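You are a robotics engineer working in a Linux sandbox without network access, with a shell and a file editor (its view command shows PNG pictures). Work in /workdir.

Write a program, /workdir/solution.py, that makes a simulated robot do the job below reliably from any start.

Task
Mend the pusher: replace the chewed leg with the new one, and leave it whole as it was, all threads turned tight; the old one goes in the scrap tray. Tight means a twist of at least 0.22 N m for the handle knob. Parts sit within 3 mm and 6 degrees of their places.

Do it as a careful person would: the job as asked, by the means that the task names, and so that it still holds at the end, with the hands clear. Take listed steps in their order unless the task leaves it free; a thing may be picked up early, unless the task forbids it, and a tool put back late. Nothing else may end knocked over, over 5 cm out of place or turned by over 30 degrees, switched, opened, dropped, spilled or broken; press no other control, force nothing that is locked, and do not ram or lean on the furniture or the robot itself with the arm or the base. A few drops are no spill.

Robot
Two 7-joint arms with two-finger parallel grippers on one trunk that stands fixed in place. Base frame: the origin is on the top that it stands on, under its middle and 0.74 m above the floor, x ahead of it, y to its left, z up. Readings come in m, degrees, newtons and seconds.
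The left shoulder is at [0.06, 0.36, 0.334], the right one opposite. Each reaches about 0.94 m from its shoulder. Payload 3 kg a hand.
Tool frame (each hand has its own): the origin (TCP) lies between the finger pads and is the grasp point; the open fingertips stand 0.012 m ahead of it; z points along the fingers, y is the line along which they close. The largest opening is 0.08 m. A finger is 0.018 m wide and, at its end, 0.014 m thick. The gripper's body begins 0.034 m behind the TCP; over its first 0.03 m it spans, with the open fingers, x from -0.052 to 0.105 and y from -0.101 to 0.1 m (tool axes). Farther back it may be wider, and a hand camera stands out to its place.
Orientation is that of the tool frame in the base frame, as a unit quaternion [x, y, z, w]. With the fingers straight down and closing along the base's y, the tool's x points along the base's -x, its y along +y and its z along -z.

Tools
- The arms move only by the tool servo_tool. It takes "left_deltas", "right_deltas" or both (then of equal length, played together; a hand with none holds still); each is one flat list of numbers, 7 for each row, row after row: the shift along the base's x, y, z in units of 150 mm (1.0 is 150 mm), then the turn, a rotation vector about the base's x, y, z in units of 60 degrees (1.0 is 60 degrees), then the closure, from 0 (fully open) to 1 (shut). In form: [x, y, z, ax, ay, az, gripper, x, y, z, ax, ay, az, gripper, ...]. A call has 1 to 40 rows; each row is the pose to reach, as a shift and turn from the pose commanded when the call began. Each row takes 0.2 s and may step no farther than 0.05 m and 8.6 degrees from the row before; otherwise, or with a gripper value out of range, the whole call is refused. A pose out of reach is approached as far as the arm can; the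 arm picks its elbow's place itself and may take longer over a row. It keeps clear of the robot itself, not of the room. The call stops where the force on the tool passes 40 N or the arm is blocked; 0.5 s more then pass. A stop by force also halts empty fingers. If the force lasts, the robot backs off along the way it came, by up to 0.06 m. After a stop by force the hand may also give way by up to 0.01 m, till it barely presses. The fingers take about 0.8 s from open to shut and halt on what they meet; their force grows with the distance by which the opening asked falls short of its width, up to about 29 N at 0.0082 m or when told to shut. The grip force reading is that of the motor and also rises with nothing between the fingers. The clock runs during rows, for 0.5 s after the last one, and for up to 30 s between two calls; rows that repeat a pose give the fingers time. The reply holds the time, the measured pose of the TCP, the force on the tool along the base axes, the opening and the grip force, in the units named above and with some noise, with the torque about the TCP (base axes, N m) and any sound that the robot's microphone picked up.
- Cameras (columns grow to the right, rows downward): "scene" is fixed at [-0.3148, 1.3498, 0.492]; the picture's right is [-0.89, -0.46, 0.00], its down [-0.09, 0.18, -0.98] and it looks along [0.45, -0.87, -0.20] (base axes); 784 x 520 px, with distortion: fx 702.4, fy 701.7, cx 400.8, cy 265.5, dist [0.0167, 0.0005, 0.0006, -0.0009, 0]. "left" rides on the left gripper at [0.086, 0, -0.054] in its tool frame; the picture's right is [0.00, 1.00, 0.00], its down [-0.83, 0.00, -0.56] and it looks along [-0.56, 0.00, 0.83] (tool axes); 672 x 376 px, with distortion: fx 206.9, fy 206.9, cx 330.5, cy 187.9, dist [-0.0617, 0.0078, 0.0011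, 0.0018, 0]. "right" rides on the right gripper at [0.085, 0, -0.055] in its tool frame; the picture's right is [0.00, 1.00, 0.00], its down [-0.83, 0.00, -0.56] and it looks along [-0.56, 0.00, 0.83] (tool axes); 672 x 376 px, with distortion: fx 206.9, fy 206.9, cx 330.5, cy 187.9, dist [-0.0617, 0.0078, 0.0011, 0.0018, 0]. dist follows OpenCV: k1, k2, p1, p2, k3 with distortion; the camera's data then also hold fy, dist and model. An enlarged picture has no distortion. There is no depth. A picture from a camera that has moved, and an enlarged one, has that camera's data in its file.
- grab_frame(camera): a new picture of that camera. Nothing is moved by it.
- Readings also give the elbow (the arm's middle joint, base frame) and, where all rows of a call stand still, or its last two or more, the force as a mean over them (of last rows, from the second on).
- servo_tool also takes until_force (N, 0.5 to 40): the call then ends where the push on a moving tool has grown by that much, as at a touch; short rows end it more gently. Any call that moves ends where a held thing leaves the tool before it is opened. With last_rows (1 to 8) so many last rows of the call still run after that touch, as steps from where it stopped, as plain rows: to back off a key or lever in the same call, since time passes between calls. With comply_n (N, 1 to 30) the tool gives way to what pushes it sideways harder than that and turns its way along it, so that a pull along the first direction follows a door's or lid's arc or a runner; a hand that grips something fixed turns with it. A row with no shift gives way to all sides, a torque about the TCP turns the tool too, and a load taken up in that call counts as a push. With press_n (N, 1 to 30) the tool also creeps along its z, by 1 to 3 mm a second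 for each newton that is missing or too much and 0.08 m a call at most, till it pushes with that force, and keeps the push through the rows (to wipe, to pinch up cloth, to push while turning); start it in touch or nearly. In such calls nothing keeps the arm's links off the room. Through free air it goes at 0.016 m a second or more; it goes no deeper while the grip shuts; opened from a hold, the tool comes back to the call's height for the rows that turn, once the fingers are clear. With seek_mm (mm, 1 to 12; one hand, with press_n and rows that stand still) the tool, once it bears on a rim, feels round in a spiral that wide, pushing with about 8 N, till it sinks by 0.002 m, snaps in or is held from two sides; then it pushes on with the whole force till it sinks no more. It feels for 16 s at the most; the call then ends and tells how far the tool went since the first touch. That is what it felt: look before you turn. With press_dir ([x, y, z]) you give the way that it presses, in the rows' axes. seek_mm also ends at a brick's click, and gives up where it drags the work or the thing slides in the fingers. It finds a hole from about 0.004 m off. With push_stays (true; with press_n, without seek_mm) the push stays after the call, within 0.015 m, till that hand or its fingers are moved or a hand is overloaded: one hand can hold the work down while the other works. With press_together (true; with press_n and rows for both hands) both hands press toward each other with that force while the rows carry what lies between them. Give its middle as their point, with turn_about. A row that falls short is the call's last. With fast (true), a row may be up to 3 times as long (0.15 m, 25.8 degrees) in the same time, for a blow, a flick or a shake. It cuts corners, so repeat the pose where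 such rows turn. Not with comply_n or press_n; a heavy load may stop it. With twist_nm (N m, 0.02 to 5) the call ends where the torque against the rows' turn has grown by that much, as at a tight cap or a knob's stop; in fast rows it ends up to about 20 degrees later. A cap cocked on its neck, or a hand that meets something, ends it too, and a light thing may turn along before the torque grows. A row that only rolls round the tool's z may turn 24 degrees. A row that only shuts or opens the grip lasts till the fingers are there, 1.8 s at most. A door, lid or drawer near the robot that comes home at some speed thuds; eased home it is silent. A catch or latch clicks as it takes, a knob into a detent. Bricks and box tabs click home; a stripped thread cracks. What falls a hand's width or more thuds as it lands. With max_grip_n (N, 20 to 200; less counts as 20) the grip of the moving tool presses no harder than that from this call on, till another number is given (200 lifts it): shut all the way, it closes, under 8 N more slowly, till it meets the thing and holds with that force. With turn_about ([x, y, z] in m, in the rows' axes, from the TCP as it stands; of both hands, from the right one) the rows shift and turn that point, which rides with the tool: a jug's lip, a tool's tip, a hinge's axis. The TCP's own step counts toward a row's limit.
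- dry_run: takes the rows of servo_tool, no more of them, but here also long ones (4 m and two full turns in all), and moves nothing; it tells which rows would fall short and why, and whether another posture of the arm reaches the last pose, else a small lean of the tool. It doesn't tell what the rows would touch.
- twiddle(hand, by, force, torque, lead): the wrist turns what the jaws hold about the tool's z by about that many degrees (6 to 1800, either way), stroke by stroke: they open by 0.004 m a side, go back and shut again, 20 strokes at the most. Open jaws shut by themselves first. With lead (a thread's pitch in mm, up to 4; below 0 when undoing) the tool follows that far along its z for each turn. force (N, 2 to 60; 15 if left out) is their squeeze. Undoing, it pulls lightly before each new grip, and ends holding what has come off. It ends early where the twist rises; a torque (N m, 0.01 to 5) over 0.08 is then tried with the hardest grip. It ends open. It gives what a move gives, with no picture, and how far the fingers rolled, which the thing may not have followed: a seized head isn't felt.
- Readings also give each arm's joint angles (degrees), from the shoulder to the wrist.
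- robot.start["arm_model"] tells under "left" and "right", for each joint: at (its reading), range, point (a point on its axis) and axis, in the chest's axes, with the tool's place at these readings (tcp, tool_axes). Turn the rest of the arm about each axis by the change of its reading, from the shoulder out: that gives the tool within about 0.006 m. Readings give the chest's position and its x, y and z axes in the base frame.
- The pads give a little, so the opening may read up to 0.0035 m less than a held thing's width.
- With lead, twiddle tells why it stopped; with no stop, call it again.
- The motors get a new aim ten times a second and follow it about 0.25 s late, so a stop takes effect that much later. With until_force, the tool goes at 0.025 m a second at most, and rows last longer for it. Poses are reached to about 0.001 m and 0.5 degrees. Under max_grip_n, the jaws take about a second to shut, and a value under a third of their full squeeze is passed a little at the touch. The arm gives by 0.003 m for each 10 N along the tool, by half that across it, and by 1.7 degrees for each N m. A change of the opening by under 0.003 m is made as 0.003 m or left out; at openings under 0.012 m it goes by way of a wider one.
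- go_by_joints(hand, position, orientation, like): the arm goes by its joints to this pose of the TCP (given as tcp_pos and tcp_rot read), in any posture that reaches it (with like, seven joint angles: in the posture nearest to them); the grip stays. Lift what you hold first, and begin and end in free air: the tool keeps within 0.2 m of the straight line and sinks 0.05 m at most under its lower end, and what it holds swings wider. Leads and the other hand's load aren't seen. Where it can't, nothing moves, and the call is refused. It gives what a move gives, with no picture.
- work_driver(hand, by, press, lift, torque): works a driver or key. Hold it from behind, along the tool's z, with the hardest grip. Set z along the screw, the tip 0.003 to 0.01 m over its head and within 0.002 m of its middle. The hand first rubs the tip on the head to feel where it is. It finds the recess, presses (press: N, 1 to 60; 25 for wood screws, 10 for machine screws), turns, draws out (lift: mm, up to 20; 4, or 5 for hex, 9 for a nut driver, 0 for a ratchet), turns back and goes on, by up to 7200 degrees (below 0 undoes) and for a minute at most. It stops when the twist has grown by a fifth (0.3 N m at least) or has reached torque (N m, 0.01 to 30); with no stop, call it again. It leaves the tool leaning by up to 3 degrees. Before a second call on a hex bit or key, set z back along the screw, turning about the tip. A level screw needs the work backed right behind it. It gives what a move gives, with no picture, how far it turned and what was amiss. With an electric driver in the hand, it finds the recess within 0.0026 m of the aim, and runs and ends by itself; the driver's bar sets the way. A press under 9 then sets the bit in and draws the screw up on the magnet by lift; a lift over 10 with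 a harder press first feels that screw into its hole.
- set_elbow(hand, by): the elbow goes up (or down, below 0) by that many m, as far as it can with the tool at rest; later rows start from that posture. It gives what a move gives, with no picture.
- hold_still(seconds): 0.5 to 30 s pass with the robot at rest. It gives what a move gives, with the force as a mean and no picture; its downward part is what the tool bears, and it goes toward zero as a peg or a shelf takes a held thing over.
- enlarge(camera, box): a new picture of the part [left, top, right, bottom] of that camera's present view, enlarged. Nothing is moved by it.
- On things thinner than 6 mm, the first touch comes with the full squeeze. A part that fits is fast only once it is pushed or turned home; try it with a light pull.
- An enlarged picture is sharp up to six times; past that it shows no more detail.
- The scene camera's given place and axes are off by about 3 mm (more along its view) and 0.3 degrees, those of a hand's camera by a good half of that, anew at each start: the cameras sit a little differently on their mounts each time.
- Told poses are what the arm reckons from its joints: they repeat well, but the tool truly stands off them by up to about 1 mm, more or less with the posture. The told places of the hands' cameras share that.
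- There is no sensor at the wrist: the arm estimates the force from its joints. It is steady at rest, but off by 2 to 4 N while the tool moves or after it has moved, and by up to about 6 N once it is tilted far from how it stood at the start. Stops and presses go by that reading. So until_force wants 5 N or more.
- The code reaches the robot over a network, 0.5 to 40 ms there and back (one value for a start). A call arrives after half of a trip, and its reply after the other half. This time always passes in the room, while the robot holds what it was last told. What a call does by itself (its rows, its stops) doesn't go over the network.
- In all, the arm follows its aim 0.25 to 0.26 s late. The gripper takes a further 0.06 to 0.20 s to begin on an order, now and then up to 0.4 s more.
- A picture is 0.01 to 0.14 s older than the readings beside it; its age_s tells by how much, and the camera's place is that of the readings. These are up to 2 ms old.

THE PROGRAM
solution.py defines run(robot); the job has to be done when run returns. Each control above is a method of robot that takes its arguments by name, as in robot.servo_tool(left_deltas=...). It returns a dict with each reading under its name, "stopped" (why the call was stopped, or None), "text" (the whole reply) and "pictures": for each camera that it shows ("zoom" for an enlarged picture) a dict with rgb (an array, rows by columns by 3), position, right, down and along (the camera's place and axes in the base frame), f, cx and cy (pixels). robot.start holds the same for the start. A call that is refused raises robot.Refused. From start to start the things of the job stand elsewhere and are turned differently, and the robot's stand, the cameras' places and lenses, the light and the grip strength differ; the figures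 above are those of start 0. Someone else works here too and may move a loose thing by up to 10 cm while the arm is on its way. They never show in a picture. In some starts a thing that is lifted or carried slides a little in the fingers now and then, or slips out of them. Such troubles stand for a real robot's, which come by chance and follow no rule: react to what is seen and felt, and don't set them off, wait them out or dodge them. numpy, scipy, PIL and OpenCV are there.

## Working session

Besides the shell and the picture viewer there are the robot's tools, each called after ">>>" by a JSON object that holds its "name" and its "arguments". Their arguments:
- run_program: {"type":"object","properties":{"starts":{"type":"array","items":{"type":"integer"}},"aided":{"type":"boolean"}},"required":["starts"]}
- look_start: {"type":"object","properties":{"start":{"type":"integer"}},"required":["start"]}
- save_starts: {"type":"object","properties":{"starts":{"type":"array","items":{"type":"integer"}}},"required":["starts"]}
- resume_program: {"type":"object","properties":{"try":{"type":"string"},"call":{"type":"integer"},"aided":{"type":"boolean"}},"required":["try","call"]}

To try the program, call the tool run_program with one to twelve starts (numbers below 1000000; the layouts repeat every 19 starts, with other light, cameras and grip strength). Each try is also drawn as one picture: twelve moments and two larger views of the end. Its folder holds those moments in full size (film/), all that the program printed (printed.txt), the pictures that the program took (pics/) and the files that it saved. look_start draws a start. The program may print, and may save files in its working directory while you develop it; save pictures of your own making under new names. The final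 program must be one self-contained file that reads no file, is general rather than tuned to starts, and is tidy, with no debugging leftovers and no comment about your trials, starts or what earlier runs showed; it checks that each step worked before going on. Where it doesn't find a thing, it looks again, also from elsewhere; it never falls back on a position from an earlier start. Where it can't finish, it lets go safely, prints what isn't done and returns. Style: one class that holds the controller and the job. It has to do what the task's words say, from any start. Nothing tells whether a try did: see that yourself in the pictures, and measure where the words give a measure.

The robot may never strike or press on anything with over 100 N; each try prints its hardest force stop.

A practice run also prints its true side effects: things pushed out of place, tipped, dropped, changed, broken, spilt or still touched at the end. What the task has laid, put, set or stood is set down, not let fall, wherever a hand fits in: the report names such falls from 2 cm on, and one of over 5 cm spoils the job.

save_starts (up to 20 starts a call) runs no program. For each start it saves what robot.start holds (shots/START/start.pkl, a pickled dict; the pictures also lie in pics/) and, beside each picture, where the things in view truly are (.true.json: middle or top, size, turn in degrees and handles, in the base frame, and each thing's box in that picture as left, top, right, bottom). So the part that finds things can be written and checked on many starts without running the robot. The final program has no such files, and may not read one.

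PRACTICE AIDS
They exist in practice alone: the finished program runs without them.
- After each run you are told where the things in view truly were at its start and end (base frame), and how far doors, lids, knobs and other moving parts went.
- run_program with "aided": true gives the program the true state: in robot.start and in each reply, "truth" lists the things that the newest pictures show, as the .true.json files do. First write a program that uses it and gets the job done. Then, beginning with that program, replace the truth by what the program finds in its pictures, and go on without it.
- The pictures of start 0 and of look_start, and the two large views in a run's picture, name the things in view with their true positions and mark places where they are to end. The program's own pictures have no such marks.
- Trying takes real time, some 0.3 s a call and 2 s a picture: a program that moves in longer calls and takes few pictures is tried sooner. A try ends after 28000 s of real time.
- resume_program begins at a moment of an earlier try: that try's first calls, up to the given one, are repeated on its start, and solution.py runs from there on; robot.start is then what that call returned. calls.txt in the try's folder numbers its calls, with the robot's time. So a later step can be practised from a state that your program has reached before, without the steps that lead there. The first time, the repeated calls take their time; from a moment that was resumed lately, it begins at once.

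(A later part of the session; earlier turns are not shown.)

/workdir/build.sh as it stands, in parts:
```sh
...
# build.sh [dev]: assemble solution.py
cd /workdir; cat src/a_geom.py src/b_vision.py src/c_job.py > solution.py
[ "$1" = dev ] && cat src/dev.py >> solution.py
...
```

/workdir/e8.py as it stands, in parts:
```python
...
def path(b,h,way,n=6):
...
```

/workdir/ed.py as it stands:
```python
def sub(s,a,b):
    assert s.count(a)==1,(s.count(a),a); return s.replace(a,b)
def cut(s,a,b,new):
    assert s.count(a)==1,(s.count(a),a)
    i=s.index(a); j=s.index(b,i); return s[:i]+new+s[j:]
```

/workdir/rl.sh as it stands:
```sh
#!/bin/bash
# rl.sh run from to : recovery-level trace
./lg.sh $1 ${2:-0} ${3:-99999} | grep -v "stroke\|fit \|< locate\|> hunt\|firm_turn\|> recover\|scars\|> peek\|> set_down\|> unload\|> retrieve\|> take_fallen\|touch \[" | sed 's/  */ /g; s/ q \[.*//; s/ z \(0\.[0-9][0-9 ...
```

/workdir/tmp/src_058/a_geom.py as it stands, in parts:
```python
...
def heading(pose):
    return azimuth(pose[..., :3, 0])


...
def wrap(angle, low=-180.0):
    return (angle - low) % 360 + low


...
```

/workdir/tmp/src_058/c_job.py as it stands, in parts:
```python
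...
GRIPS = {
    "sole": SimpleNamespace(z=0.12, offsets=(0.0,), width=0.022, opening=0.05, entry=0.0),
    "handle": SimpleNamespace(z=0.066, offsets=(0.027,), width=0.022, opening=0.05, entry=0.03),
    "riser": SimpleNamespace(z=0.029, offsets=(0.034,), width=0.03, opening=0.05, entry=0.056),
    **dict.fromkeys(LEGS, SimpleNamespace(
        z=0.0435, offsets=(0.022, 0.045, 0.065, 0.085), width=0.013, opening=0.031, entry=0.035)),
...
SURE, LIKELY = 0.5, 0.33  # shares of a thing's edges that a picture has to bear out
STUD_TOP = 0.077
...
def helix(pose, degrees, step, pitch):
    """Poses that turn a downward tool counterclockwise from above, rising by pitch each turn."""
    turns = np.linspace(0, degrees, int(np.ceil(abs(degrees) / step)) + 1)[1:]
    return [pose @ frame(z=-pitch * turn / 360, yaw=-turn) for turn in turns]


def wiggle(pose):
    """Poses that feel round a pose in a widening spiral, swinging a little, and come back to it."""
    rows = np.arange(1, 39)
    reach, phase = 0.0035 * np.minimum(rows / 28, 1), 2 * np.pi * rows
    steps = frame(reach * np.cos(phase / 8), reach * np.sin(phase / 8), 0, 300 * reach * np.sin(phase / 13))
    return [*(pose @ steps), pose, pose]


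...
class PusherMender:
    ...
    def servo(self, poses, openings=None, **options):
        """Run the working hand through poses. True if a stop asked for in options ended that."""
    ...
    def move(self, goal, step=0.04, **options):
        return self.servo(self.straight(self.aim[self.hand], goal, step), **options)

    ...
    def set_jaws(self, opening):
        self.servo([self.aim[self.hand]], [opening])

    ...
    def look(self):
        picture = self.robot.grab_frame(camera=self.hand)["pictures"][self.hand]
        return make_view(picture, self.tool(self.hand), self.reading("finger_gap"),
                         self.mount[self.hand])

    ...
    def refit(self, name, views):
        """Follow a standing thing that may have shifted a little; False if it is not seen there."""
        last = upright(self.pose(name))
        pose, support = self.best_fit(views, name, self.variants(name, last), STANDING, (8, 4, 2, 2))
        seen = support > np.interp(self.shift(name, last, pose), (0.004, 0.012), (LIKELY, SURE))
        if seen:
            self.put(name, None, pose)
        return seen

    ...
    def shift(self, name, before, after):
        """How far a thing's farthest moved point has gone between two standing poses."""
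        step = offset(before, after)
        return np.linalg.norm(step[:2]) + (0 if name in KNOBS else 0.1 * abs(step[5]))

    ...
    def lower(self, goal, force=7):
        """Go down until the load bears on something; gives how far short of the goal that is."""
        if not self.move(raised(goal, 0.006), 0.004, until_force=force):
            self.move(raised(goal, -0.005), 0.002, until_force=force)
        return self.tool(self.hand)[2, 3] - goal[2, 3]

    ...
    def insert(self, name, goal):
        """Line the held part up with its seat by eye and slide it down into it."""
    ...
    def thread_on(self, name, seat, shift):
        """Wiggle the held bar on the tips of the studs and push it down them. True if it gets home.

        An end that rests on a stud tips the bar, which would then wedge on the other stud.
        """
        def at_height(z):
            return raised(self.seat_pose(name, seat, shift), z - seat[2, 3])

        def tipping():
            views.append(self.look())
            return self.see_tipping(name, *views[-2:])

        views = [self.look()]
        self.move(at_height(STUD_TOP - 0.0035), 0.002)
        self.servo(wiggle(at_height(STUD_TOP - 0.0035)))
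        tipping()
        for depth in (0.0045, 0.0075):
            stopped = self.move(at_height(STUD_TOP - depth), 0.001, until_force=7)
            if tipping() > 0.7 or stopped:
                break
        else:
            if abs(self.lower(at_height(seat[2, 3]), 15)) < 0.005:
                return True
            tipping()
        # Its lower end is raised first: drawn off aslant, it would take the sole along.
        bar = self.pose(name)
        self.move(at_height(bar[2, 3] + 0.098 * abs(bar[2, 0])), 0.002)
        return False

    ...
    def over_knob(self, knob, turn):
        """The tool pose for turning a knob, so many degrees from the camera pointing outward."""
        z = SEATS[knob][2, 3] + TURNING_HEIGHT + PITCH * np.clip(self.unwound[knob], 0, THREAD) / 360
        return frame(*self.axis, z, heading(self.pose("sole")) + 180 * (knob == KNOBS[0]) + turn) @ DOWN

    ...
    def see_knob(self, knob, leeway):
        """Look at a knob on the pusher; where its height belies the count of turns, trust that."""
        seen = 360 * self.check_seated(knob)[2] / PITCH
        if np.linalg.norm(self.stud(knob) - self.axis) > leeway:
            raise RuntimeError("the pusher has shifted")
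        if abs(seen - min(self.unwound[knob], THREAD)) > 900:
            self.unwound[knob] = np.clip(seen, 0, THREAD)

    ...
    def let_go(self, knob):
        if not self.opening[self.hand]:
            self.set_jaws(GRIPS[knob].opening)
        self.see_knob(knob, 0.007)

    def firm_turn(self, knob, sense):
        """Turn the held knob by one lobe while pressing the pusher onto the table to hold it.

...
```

View /workdir/tmp/s.png

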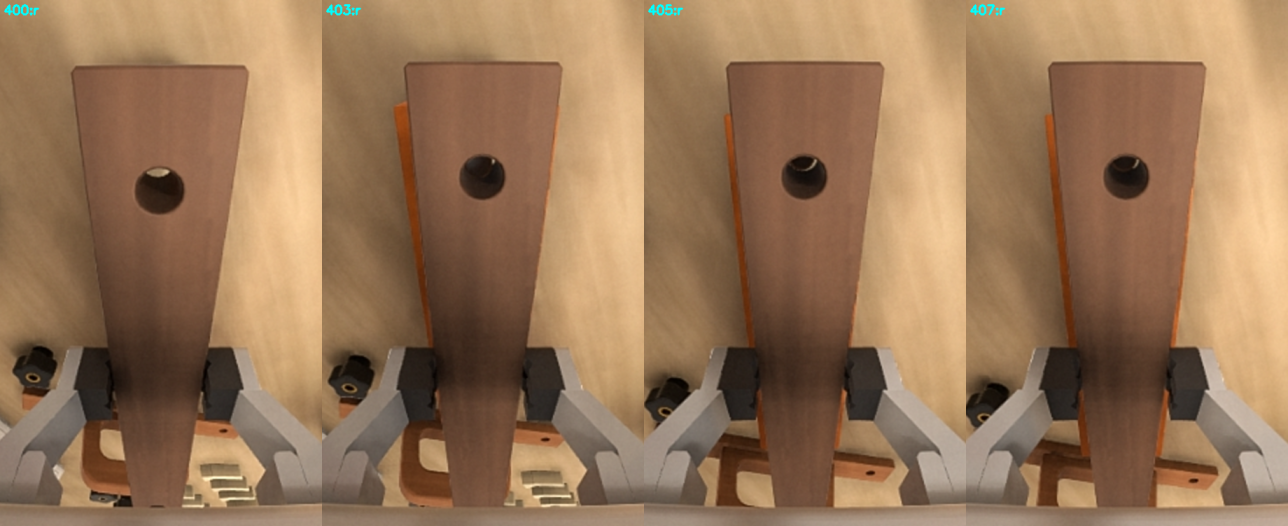

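```bash
cd /workdir && cat > tmp/p62.py <<'EOF'
import sys; sys.path.insert(0,'/workdir')
from ed import *
s=open('src/c_job.py').read()
s=cut(s,'''        views = [self.look()]
        self.move(at_height(STUD_TOP - 0.0035), 0.002)''','''        # Its lower end is raised first''','''        def sinks(depth):
            stopped = self.move(at_height(STUD_TOP - depth), 0.001, until_force=7)
            return tipping() < 0.7 and not stopped

        views = [self.look()]
        self.move(at_height(STUD_TOP - 0.0035), 0.002)
        self.servo(wiggle(at_height(STUD_TOP - 0.0035)))
        if tipping() < 3.5 and sinks(0.0045) and sinks(0.0075):
            if self.lower(at_height(seat[2, 3]), 15) < 0.013:
                return True
            tipping()
''')
s=sub(s,'''            self.set_jaws(GRIPS[knob].opening)
        self.see_knob(knob, 0.007)''','''            self.set_jaws(GRIPS[knob].opening)
        askew = wrap(heading(self.aim[self.hand]) - heading(self.over_knob(knob, 180)))
        if abs(askew) < 25:  # right above the handle, the camera would see nothing else
            self.servo(helix(self.aim[self.hand], np.copysign(35, askew) - askew, 22, 0))
        self.see_knob(knob, 0.007)''')
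s=sub(s,'''        seen = support > np.interp(self.shift(name, last, pose), (0.004, 0.012), (LIKELY, SURE))''','''        seen = support > np.interp(self.shift(name, last, pose), (0.001, 0.004, 0.012), (0.25, LIKELY, SURE))''')
open('src/c_job.py','w').write(s)
EOF
python tmp/p62.py && ./build.sh dev && awk 'length>110' src/c_job.py; W=170 ./mv.sh 058_start113 330 345 | sed 's/ gap [0-9.]*//; s/ Tz [-0-9.]*//' | grep -v "^[a-z]" | head -12;  W=110 ./rl.sh 058_start113 325 375
```

```text
1948 solution.py
331 469s r n18 4.4s to [ 0.28 -0.79 0.4 ] 162.1 err [ 0.4 -0.3 0.4] [-0.1 -0.1 0.2] F [0.7, -0.7, 0.0] q [-19 -18 -40 123 -12 71 -35] {} 
334 479s l n40 9.9s to [ 0.1397 -0.1611 0.1134] -101.6 err [-0.2 -0.6 0.2] [0.3 0.2 0.2] F [0.9, -1.5, -0.9] q [ 46 21 34 132 -22 32 -185] {} 
337 482s l n2 1.5s to [ 0.1414 -0.166 0.0687] -101.7 err [ -1.8 0.1 -14.2] [-0.3 -0.1 -0.2] F [0.7, -1.0, 0.7] q [ 77 22 4 131 -3 27 -198] {} 
338 483s l n3 1.2s to [ 0.1416 -0.1642 0.2 ] -101.4 err [-0.4 0.3 0.6] [0.1 0.4 0. ] F [0.0, -1.1, -0.3] q [ 74 8 7 130 -1 42 -200] {} 
339 484s l n1 0.7s to [ 0.1415 -0.1641 0.1998] -101.4 err [ 0.3 0.4 -0.3] [ 0.3 -0. -0. ] F [-0.3, -1.0, 0.1] q [ 74 8 7 130 -2 42 -199] {} 
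341 486s l n6 1.9s to [ 0.2 -0.1 0.21] -58.1 err [-0.2 -0.5 -0.2] [ 0.3 -0. 0.1] F [-0.6, -1.6, -0.5] q [ 70 -1 3 140 0 41 -165] {} 
344 490s l n16 3.9s to [ 0.2 -0.1 0.21] 61.9 err [-0. 0. -0.4] [ 0.1 0.2 -0.1] F [-0.4, 0.1, 0.7] q [ 69 -1 4 140 0 42 -45] {} 
325 462s < lower -0.0009 gap 0.0126 38.3 z0.047
328 464s > assemble new leg r
332 469s < choose new leg sole left cost 17.8 goal [0.28 0.092] -96
332 469s > pick new leg l
337 482s SETBACK the left hand was stopped: None
348 493s located new leg True at [ 250. -136. 22.] yaw 174 tilt 0 err 0.5 -0.4 -0.5 0.2
348 493s < settled new leg 0.0
354 513s < close_in new leg None gap 0.0128 38.9 z0.024
357 516s < choose new leg left cost 1.8 goal [ 0.24 -0.04] 153
361 523s < lower -0.0001 gap 0.0128 39.5 z0.024
372 539s located new leg True at [140. -49. 21.] yaw -110 tilt 0 err -0.3 -0.5 -1.0 -0.3
372 539s < settled new leg 1.0
372 539s > assemble new leg l
375 555s < choose new leg sole right cost 3.4 goal [0.28 0.092] -96
375 555s > pick new leg r
```

```bash
cd /workdir && ls && cat build.sh && wc -l src/*.py
```

```text
base.py
build.sh
col.py
dl.py
drops.py
e1.py
e2.py
e3.py
e4.py
e5.py
e6.py
e7.py
e8.py
e9.py
ed.py
fake.py
ik.py
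lay.py
lg.sh
mk.sh
mk17.py
mont.py
mv.sh
pics
pr.sh
rl.sh
runs
shot.py
shots
solution.py
src
stall.py
start0
t1.py
t10.py
t11.py
t12.py
t13.py
t14.py
t15.py
t16.py
t17.py
t18.py
t19.py
t2.py
t20.py
t21.py
t22.py
t23.py
t24.py
t25.py
t26.py
t27.py
t28.py
t29.py
t3.py
t30.py
t31.py
t32.py
t33.py
t34.py
t35.py
t36.py
t4.py
t40.py
t41.py
t42.py
t43.py
t44.py
t45.py
t5.py
t6.py
t7.py
t8.py
t9.py
t_col.py
t_plot.py
tile.py
tmp
vl.py
walk.py
#!/bin/bash
# build.sh [dev]: assemble solution.py
cd /workdir; cat src/a_geom.py src/b_vision.py src/c_job.py > solution.py
[ "$1" = dev ] && cat src/dev.py >> solution.py
python -c "import solution" && wc -l solution.py
   207 src/a_geom.py
   238 src/b_vision.py
  1409 src/c_job.py
    94 src/dev.py
  1948 total
```

```bash
cd /workdir && sed -n 1,420p src/c_job.py
```

```text
KNOBS = ("first knob", "second knob")
BARS = ("riser", "handle")
LEGS = ("old leg", "new leg")
# How each thing is taken: the TCP's height over its foot and offsets along it, its width between
# the pads, the jaws' opening, and the height over its seat from which it is put in.
GRIPS = {
    "sole": SimpleNamespace(z=0.12, offsets=(0.0,), width=0.022, opening=0.05, entry=0.0),
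    "handle": SimpleNamespace(z=0.066, offsets=(0.027,), width=0.022, opening=0.05, entry=0.03),
    "riser": SimpleNamespace(z=0.029, offsets=(0.034,), width=0.03, opening=0.05, entry=0.056),
    **dict.fromkeys(LEGS, SimpleNamespace(
        z=0.0435, offsets=(0.022, 0.045, 0.065, 0.085), width=0.013, opening=0.031, entry=0.035)),
    **dict.fromkeys(KNOBS, SimpleNamespace(
        z=0.026, offsets=(0.0,), width=0.033, opening=0.046, entry=0.02))}
# The turns about its length, in degrees, in which a bar can rest on the bare table.
RESTS = {"handle": (0, 94, 180), "riser": (0, 90),
         **dict.fromkeys(LEGS, (0, 90, 180, -39, -90, -124))}
TOPPLED = 60  # degrees of that turn from which it takes both hands to stand a bar up
WORKPLACE = ((-0.06, -0.55), (0.7, 0.5))  # corners of the part of the table that is searched

# Leeway of a fit along and about a thing's own axes, in m and radians.
STANDING = (0.02, 0.02, 0.0007, 0.002, 0.002, 0.3)
IN_HAND = (0.004, 0.0007, 0.002, 0.005, 0.03, 0.005)
KNOB_IN_HAND = (0.003, 0.003, 0.001, 0.005, 0.005, 0.5)
SEATED = (0.002, 0.002, 0.004, 0.002, 0.02, 0.02)
KNOB_SEATED = (0.0005, 0.0005, 0.005, 0.002, 0.002, 0.5)
FALLEN = (0.01, 0.01, 0.01, 0.3, 0.3, 0.4)
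MOUNT = (0.0015, 0.0015, 0.0015, 0.003, 0.003, 0.003)
SURE, LIKELY = 0.5, 0.33  # shares of a thing's edges that a picture has to bear out

STUD_TOP = 0.077
PITCH = 0.00125
THREAD = 2150  # degrees from a knob's seat to the end of its thread
FREE = THREAD + 150  # and to where it has surely come off
SWING = 54  # degrees that the hand can turn each way before its body meets the handle
TURNING_HEIGHT = 0.0225  # of the TCP over a knob's foot: the pads cover its whole head
LEANS = (-35, 55)  # degrees that the hand can lean with its fingertips on the table
TIGHT = 0.45  # N m, with the margin that the coarse torque reading calls for

# Points on a hand's body, camera and wrist in its tool frame; and these with the fingertips.
BODY = np.array([(x, y, -0.034) for x in (-0.025, 0, 0.025) for y in np.linspace(-0.1, 0.1, 11)]
                + [(x, y, -0.045) for x in (-0.052, 0.06, 0.09) for y in (-0.018, 0.018)]
                + [(0.105, y, -0.058) for y in (-0.018, 0.018)]
                + [(x, y, -0.1) for x in (-0.03, 0.03) for y in np.linspace(-0.1, 0.1, 7)]
                + [(*xy, z) for xy in circle(0, 0, 0.07, 8) for z in (-0.13, -0.19)])
UNDERSIDE = np.vstack([BODY, [(0, y, 0.012) for y in np.linspace(-0.036, 0.036, 7)]])


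def hand_points(opening):
    """The underside of a hand whose fingers stand this far apart, and the way that they shut."""
    finger = ((-0.005, 0.012), (0, 0.012), (0.014, 0.012), (0.017, -0.01), (0.028, -0.03))
    return np.vstack([BODY, [(x, side * (opening / 2 + y), z)
                             for x in (-0.009, 0.009) for side in (-1, 1) for y, z in finger]])


def grip_on(name, yaw, along):
    """The tool's pose in the frame of a thing that it takes."""
    return frame(yaw=yaw) @ frame(x=along, z=GRIPS[name].z) @ DOWN


def grip_across(name, roll, along, depth=0.012):
    """A frame for taking a bar from so many degrees round from its top, and its width there."""
    spots = spots_on(SHAPES[name])
    _, ys, zs = carry(rolled(roll), spots[abs(spots[:, 0] - along) < 0.011]).T
    z = max(zs.max() - depth, zs.min() + min(0.016, np.ptp(zs) / 2 + 0.004))
    ys = ys[zs > z - 0.013]
    return rolled(-roll) @ frame(along, (ys.min() + ys.max()) / 2, z), np.ptp(ys)


def lookalikes(name, pose):
    """All poses in which a part looks as it does in this one."""
    turns = [frame(), frame(yaw=180)] if name in BARS else [frame()]
    if name == "riser":
        turns += [turn @ frame(z=0.026) @ rolled(180) for turn in turns]
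    return [pose @ turn for turn in turns]


def upright(pose):
    return frame(*pose[:2, 3], 0, heading(pose))


def levelled(tool):
    return frame(*tool[:3, 3], heading(tool)) @ DOWN


def leaning(degrees):
    """A tool with its fingers down that leans about its closing line, camera up."""
    return DOWN @ nudge([0, 0, 0, 0, np.radians(degrees), 0])


def roll_of(up):
    """By how many degrees a direction in a bar's frame lies round its length from its top."""
    return np.degrees(np.arctan2(up[1], up[2]))


def righted(local):
    """The cost and pose of a held knob at the hand's best lean: upright, or else on its side."""
    poses = [leaning(lean) @ local for lean in np.linspace(*LEANS, 19)]
    costs = np.interp([tilt(pose) for pose in poses], (0, 20, 30, 90, 105, 180), (0, 3, 13, 8, 12, 14))
    return costs.min(), poses[costs.argmin()]


def fallen_grips(name, pose):
    """Tool poses for taking a part as it lies, each with the width there and a cost."""
    if name in KNOBS:
        head, top = carry(pose, np.array([0, 0, 0.018])), pose[:3, 2]
        for yaw, lean in product(azimuth(top) + np.arange(0, 360, 30), np.linspace(*LEANS, 7)):
            tool = frame(*head, yaw) @ leaning(lean)
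            if abs(top @ tool[:3, 1]) < 0.3:
                yield tool, GRIPS[name].width, righted(np.linalg.inv(tool) @ pose)[0] + 0.01 * abs(lean)
        return
    roll = roll_of(pose[2])
    for along, depth, camera in product((0, 0.02, -0.02, 0.075, -0.075, 0.09, -0.09),
                                        (0.018, 0.009, 0), (1, -1)):
        place, width = grip_across(name, roll, along, depth)
        grip = place @ frame(yaw=90 - 90 * camera) @ DOWN
        if width < 0.062 and not within(SHAPES[name], carry(grip, BODY), 0.008).any():
            # A bar that has to change hands is taken by an end, with the camera outward.
            cost = 30 * abs(along * camera - 0.02)
            if abs(roll) > TOPPLED:
                cost = (6 + cost) * (along * camera < 0.08)
            yield pose @ grip, width, cost + np.interp(depth, (0, 0.009, 0.018), (1.5, 0.4, 0))


def raised(pose, height):
    return frame(z=height) @ pose


def helix(pose, degrees, step, pitch):
    """Poses that turn a downward tool counterclockwise from above, rising by pitch each turn."""
    turns = np.linspace(0, degrees, int(np.ceil(abs(degrees) / step)) + 1)[1:]
    return [pose @ frame(z=-pitch * turn / 360, yaw=-turn) for turn in turns]


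def wiggle(pose):
    """Poses that feel round a pose in a widening spiral, swinging a little, and come back to it."""
    rows = np.arange(1, 39)
    reach, phase = 0.0035 * np.minimum(rows / 28, 1), 2 * np.pi * rows
    steps = frame(reach * np.cos(phase / 8), reach * np.sin(phase / 8), 0, 300 * reach * np.sin(phase / 13))
    return [*(pose @ steps), pose, pose]


def heights_under(heights, poses, points):
    """By how much a height map stands above the points, at each of the poses."""
    world = points @ np.swapaxes(poses[:, :3, :3], 1, 2) + poses[:, None, :3, 3]
    i = np.clip(np.round((world[..., 0] - MAP_X[0]) / CELL), 0, len(MAP_X) - 1).astype(int)
    j = np.clip(np.round((world[..., 1] - MAP_Y[0]) / CELL), 0, len(MAP_Y) - 1).astype(int)
    return heights[i, j] - world[..., 2]


def widened(heights, margin):
    size = 2 * round(margin / CELL) + 1
    return cv2.dilate(heights, cv2.getStructuringElement(cv2.MORPH_ELLIPSE, (size, size)))


def crowding(heights, poses, points):
    """A cost for each pose: 10 or more where the points would touch, less where they come near."""
    cost = np.zeros(len(poses))
    for margin, weight in ((0.005, 10), (0.015, 1.5), (0.03, 0.3)):
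        hits = heights_under(widened(heights, margin), poses, points) > 0.003
        cost += weight * (hits.any(axis=1) + 3 * hits.mean(axis=1))
    return cost


def cheapest_path(first, last, cost):
    """Close-set (x, y, angle) from first to last, bowed so that cost(paths) comes out least."""
    def paths(bows, count):
        share = np.linspace(0, 1, count)[:, None]
        return first + share * (last - first) + np.sin(np.pi * share * (1, 2, 3)) @ bows

    noise = np.random.default_rng(0).standard_normal((7, 150, 3, 3))
    elite, spread = np.zeros((1, 3, 3)), np.outer((1, 0.5, 0.3), (0.13, 0.13, 40))
    for draw in noise * np.linspace(0.2, 1.4, 150)[:, None, None]:
        trials = np.concatenate([elite, elite.mean(axis=0) + spread * draw])
        elite = trials[np.argsort(cost(paths(trials, 40)))[:12]]
        spread = 0.3 * spread + elite.std(axis=0)
    return paths(elite[0], 120)


class PusherMender:
    """Takes the pusher apart, swaps its leg and puts it together again, one hand at a time."""

    def __init__(self, robot):
        self.robot = robot
        self.state = robot.start
        self.base = {h: np.array(robot.start["arm_model"][h]["point"][0][:2]) for h in HANDS}
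        self.aim = {hand: self.tool(hand) for hand in HANDS}
        self.opening = dict.fromkeys(HANDS, 0.08)
        self.mount = dict.fromkeys(HANDS, np.eye(4))
        self.parked = set()
        self.hand = "left"
        # Each known thing rests on a holder (None for the table, a hand, or the sole) at a pose.
        self.holder, self.local = {}, {}
        self.taken = np.eye(4)  # the load's pose in the tool frame when the fingers closed
        self.width = 0.0  # and their gap
        self.unwound = dict.fromkeys(KNOBS, 0.0)  # degrees from the seat
        self.axis = np.zeros(2)  # where the hand turns a knob
        self.home = np.eye(4)  # the pusher's own place
        self.lost = set()  # things that may not be where, or stand as, they are thought to
        self.setbacks = []  # the hands that met them, in the present step
        self.chance = np.random.default_rng(0)
        self.bare = np.zeros(GRID.shape[:2], bool)
        self.clutter = np.zeros(GRID.shape[:2], np.float32)

    # ---- What is where

    def tool(self, hand):
        pose = frame(*self.state[hand + "_tcp_pos"])
        pose[:3, :3] = Rotation.from_quat(self.state[hand + "_tcp_rot"]).as_matrix()
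        return pose

    def reading(self, name):
        return self.state[f"{self.hand}_{name}"]

    def pose(self, name):
        if name is None:
            return np.eye(4)
        if name in HANDS:
            return self.tool(name)
        return self.pose(self.holder[name]) @ self.local[name]

    def put(self, name, holder, pose):
        self.holder[name], self.local[name] = holder, np.linalg.inv(self.pose(holder)) @ pose

    def held(self):
        return next((name for name in self.holder if self.holder[name] == self.hand), None)

    def root(self, name):
        return "sole" if self.holder[name] == "sole" else name

    def group(self, name):
        return [name] + [part for part in self.holder if self.holder[part] == name]

    def model(self, name):
        """A thing and what rides on it, as (shape, pose) in its own frame."""
        return [(SHAPES[part], np.eye(4) if part == name else self.local[part])
                for part in self.group(name)]

    def scene(self, without=()):
        return [(SHAPES[name], self.pose(name)) for name in self.holder if name not in without]

    def footprint(self, name, rest=np.eye(4)):
        """Points all over the underside of a thing that has this pose."""
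        boxes = [carry(rest @ pose, piece.corners) for shape, pose in self.model(name) for piece in shape]
        bottom, points = min(corners[:, 2].min() for corners in boxes), []
        for corners in boxes:
            xs, ys = (np.linspace(a, b, int((b - a) / 0.016) + 2)
                      for a, b in zip(corners.min(axis=0)[:2], corners.max(axis=0)))
            points += [(x, y, bottom) for x in xs for y in ys]
        points = np.array(points)
        outermost = points[np.argsort(-np.linalg.norm((points - points.mean(axis=0)) * (0.1, 1, 0), axis=1))]
        return outermost[np.unique(np.round(outermost / 0.012), axis=0, return_index=True)[1]]

    def heights(self, without=(), robot=True):
        """A height map of all that stands on the table."""
        heights = self.clutter.copy()
        for shape, pose in self.scene([*without, *(self.group(self.held()) if self.held() else ())]):
            for piece in shape:
                corners = carry(pose, piece.corners)
                cells = np.round((corners[:, 1::-1] - (MAP_Y[0], MAP_X[0])) / CELL).astype(np.int32)
                layer = cv2.fillConvexPoly(np.zeros_like(heights), cv2.convexHull(cells), corners[:, 2].max())
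                # The thin studs are widened, lest they pass between the points that stand for a hand.
                heights = np.maximum(heights, widened(layer, 0.008 * (piece.colour == GREY)))
        return np.where(robot & self.robot_cells(0), np.float32(0.6), heights)

    def robot_cells(self, margin):
        """The map's cells under the arms' feet and the post between them."""
        discs = [(self.base[hand], 0.095) for hand in HANDS] + [((0, 0), 0.055)]
        return np.any([np.linalg.norm(GRID[..., :2] - centre, axis=-1) < radius + margin
                       for centre, radius in discs], axis=0)

    # ---- Moving

    def bearing(self, hand, xy):
        return azimuth(self.base[hand] - xy)

    def wrist(self, hand, poses):
        """The last joint's angle at tool poses with the fingers down."""
        return wrap(SIDE[hand] * (heading(poses) - self.bearing(hand, poses[..., :2, 3])), -225)

    def with_wrist(self, hand, x, y, z, wrist):
        bearing = self.bearing(hand, np.stack([x, y], axis=-1))
        return frame(x, y, z, bearing + SIDE[hand] * wrist) @ DOWN

    def strain(self, hand, poses):
        """A cost for each tool pose: 10 or more where the arm is at or past its limits."""
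        wrists = poses[:, :2, 3] - 0.2 * poses[:, :2, 2]
        reach, other, post = (np.linalg.norm(wrists - centre, axis=1)
                              for centre in (self.base[hand], self.base[OTHER[hand]], 0))
        outward = ((wrists - self.base[hand]) * poses[:, :2, 2]).sum(axis=1) / reach
        return (np.interp(reach, (0, 0.265, 0.28, 0.3, 0.34, 0.38, 0.42, 0.68, 0.75, 0.79, 1.2),
                          (99, 30, 9, 4, 2.5, 0.8, 0, 0.3, 2, 30, 99))
                + np.interp(other, (0, 0.17, 0.21, 0.25, 0.3), (99, 30, 4, 1, 0))
                + np.interp(post, (0, 0.1, 0.125, 0.17, 0.22), (99, 30, 3, 0.7, 0))
                + np.interp(outward, (0.05, 0.25, 0.5), (0, 4, 20))
                + np.interp(poses[:, 0, 3], (-0.3, 0, 0.07), (99, 10, 0))
                + np.interp(self.wrist(hand, poses), (-208, -198, -175, 75, 105, 117),
                            (30, 1.5, 0, 0, 1.5, 30)))

    def rows_along(self, path, start, goal, step):
        """Poses along a path, a servo row apart, whose lean goes over from start's to goal's."""
        moves = np.diff(path, axis=0)
        cost = np.maximum(np.linalg.norm(moves[:, :3], axis=1) / step, abs(moves[:, 3]) / 7.8)
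        leans = [offset(levelled(end), end) for end in (start, goal)]
        cost = np.r_[0, np.cumsum(cost + 1e-6)]
        count = int(np.ceil(cost[-1] + np.degrees(np.linalg.norm(leans[1] - leans[0])) / 3))
        return [frame(*(np.interp(share * cost[-1], cost, axis) for axis in path.T)) @ DOWN
                @ nudge(leans[0] + share * (leans[1] - leans[0]))
                for share in np.arange(1, count + 1) / count]

    def straight(self, start, goal, step=0.04):
        turn = wrap(heading(goal) - heading(start))
        path = np.array([[*start[:3, 3], heading(start)], [*goal[:3, 3], heading(start) + turn]])
        return self.rows_along(path, start, goal, step)

    def route(self, start, goal, load=None, grip=None):
        """Poses from start to goal, round or over what is in the way; a load is carried low."""
        hand, points, floor = self.hand, UNDERSIDE, min(0.16, max(start[2, 3], goal[2, 3]))
        if load:
            points = np.vstack([points, carry(DOWN, self.footprint(load, DOWN @ np.linalg.inv(grip)))])
        points = np.unique(np.vstack([carry(np.linalg.inv(levelled(end)) @ end, points).round(3)
                                      for end in (start, goal)]), axis=0)
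        floor = points[:, 2].max() if load else floor
        heights = self.heights(self.group(load) if load else (), robot=False)
        wide, robot = widened(heights, 0.02), np.float32(self.robot_cells(0.01))

        def lay_out(paths):
            poses = self.with_wrist(hand, *paths[..., :2].reshape(-1, 2).T, 0, paths[..., 2].ravel())
            yaw = np.unwrap(heading(poses).reshape(paths.shape[:-1]), period=360)
            steps = np.hypot(np.linalg.norm(np.diff(paths[..., :2], axis=-2), axis=-1),
                             0.002 * np.diff(yaw))
            return poses, yaw, steps

        def cost(paths):
            poses, yaw, steps = lay_out(paths)
            climb = np.maximum(heights_under(wide, poses, points).max(axis=1) - floor, 0)
            bumps = (heights_under(robot, poses, points) > 0.5).sum(axis=1)
            rate = 1 + self.strain(hand, poses) + (40 if load else 5) * climb + 4 * bumps
            rate = rate.reshape(yaw.shape)
            return ((rate[:, 1:] + rate[:, :-1]) * steps).sum(axis=1) + 99 * (
                abs(paths[..., 2] + 45).max(axis=1) > 170)

        path = cheapest_path(*(np.r_[end[:2, 3], self.wrist(hand, end)] for end in (start, goal)), cost)
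        poses, yaw, steps = lay_out(path)
        way = np.r_[0, np.cumsum(steps)]
        need = np.where(np.minimum(way, way[-1] - way) < 0.03,
                        *(heights_under(level, poses, points).max(axis=1) + margin
                          for level, margin in ((widened(heights, 0.005), 0.008), (wide, 0.016))))
        need = np.maximum(need, floor)
        need[[0, -1]] = np.maximum(need[[0, -1]], (start[2, 3], goal[2, 3]))
        z = (need - (1.2 if load else 0.6) * abs(way[:, None] - way)).max(axis=1)
        path = np.vstack([[*start[:3, 3], yaw[0]], np.column_stack([path[:, :2], z, yaw]),
                          [*goal[:3, 3], yaw[-1]]])
        return self.rows_along(path, start, goal, 0.03 if load else 0.045)

    def deltas(self, poses, openings):
        aim, rows, turn = self.aim[self.hand], [], np.zeros(3)
        for pose, opening in zip(poses, openings):
            short = Rotation.from_matrix(pose[:3, :3] @ aim[:3, :3].T).as_rotvec(degrees=True)
            long = short * (1 - 360 / max(np.linalg.norm(short), 1e-9))
            turn = min((short, long), key=lambda way: np.linalg.norm(way - turn) - 1e-3 * (way is short))
            rows += [*(pose[:3, 3] - aim[:3, 3]) / 0.15, *turn / 60, 1 - opening / 0.08]
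        return {self.hand + "_deltas": [float(value) for value in rows]}

    def reachable(self, poses):
        poses = poses[::-int(np.ceil(len(poses) / 40))][::-1]
        try:
            reply = self.robot.dry_run(**self.deltas(poses, [0.05] * len(poses)))
        except self.robot.Refused:
            return False
        return "fall short" not in reply["text"]

    def servo(self, poses, openings=None, **options):
        """Run the working hand through poses. True if a stop asked for in options ended that."""
        hand, load = self.hand, self.held()
        openings = openings or [self.opening[hand]] * len(poses)
        self.parked.discard(hand)
        for first in range(0, len(poses), 40):
            rows = slice(first, first + 40)
            self.state = self.robot.servo_tool(**self.deltas(poses[rows], openings[rows]), **options)
            self.opening[hand] = openings[rows][-1]
            aim, tool = poses[rows][-1], self.tool(hand)
            error = offset(aim, tool)
            astray = max(np.linalg.norm(error[:3]) / 0.004, np.linalg.norm(error[3:]) / 0.05)
            known = not (astray > 1 or self.state["stopped"] or "press_n" in options)
            self.aim[hand] = aim @ nudge(0.25 * error) if known else tool
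            if load and (self.reading("finger_gap") < self.width - 0.0055
                         or "left the tool" in (self.state["stopped"] or "")):
                self.put(load, None, upright(self.pose(load)))
                self.lost.add(load)
                raise RuntimeError(f"the {load} slipped out of the fingers")
            if options and self.state["stopped"]:
                return True
            if not options and (astray > 2 or self.state["stopped"]):
                if load:
                    self.lost.add(load)
                raise RuntimeError(f"the {hand} hand was stopped: {self.state['stopped']}")
        return False

    def move(self, goal, step=0.04, **options):
        return self.servo(self.straight(self.aim[self.hand], goal, step), **options)

    def travel(self, goal):
        load = self.held()
        poses = self.route(self.aim[self.hand], goal, load, load and np.linalg.inv(self.local[load]))
        if not self.reachable(poses):
            raise RuntimeError(f"the {self.hand} hand has no way to {goal[:3, 3].round(2)}")
        self.servo(poses)

    def set_jaws(self, opening):
        self.servo([self.aim[self.hand]], [opening])

    def use(self, hand):
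        """Make this the working hand, with the other one out of its way."""
        self.hand = OTHER[hand]
        self.park()
        self.hand = hand

    def park(self):
        if self.hand not in self.parked:
```

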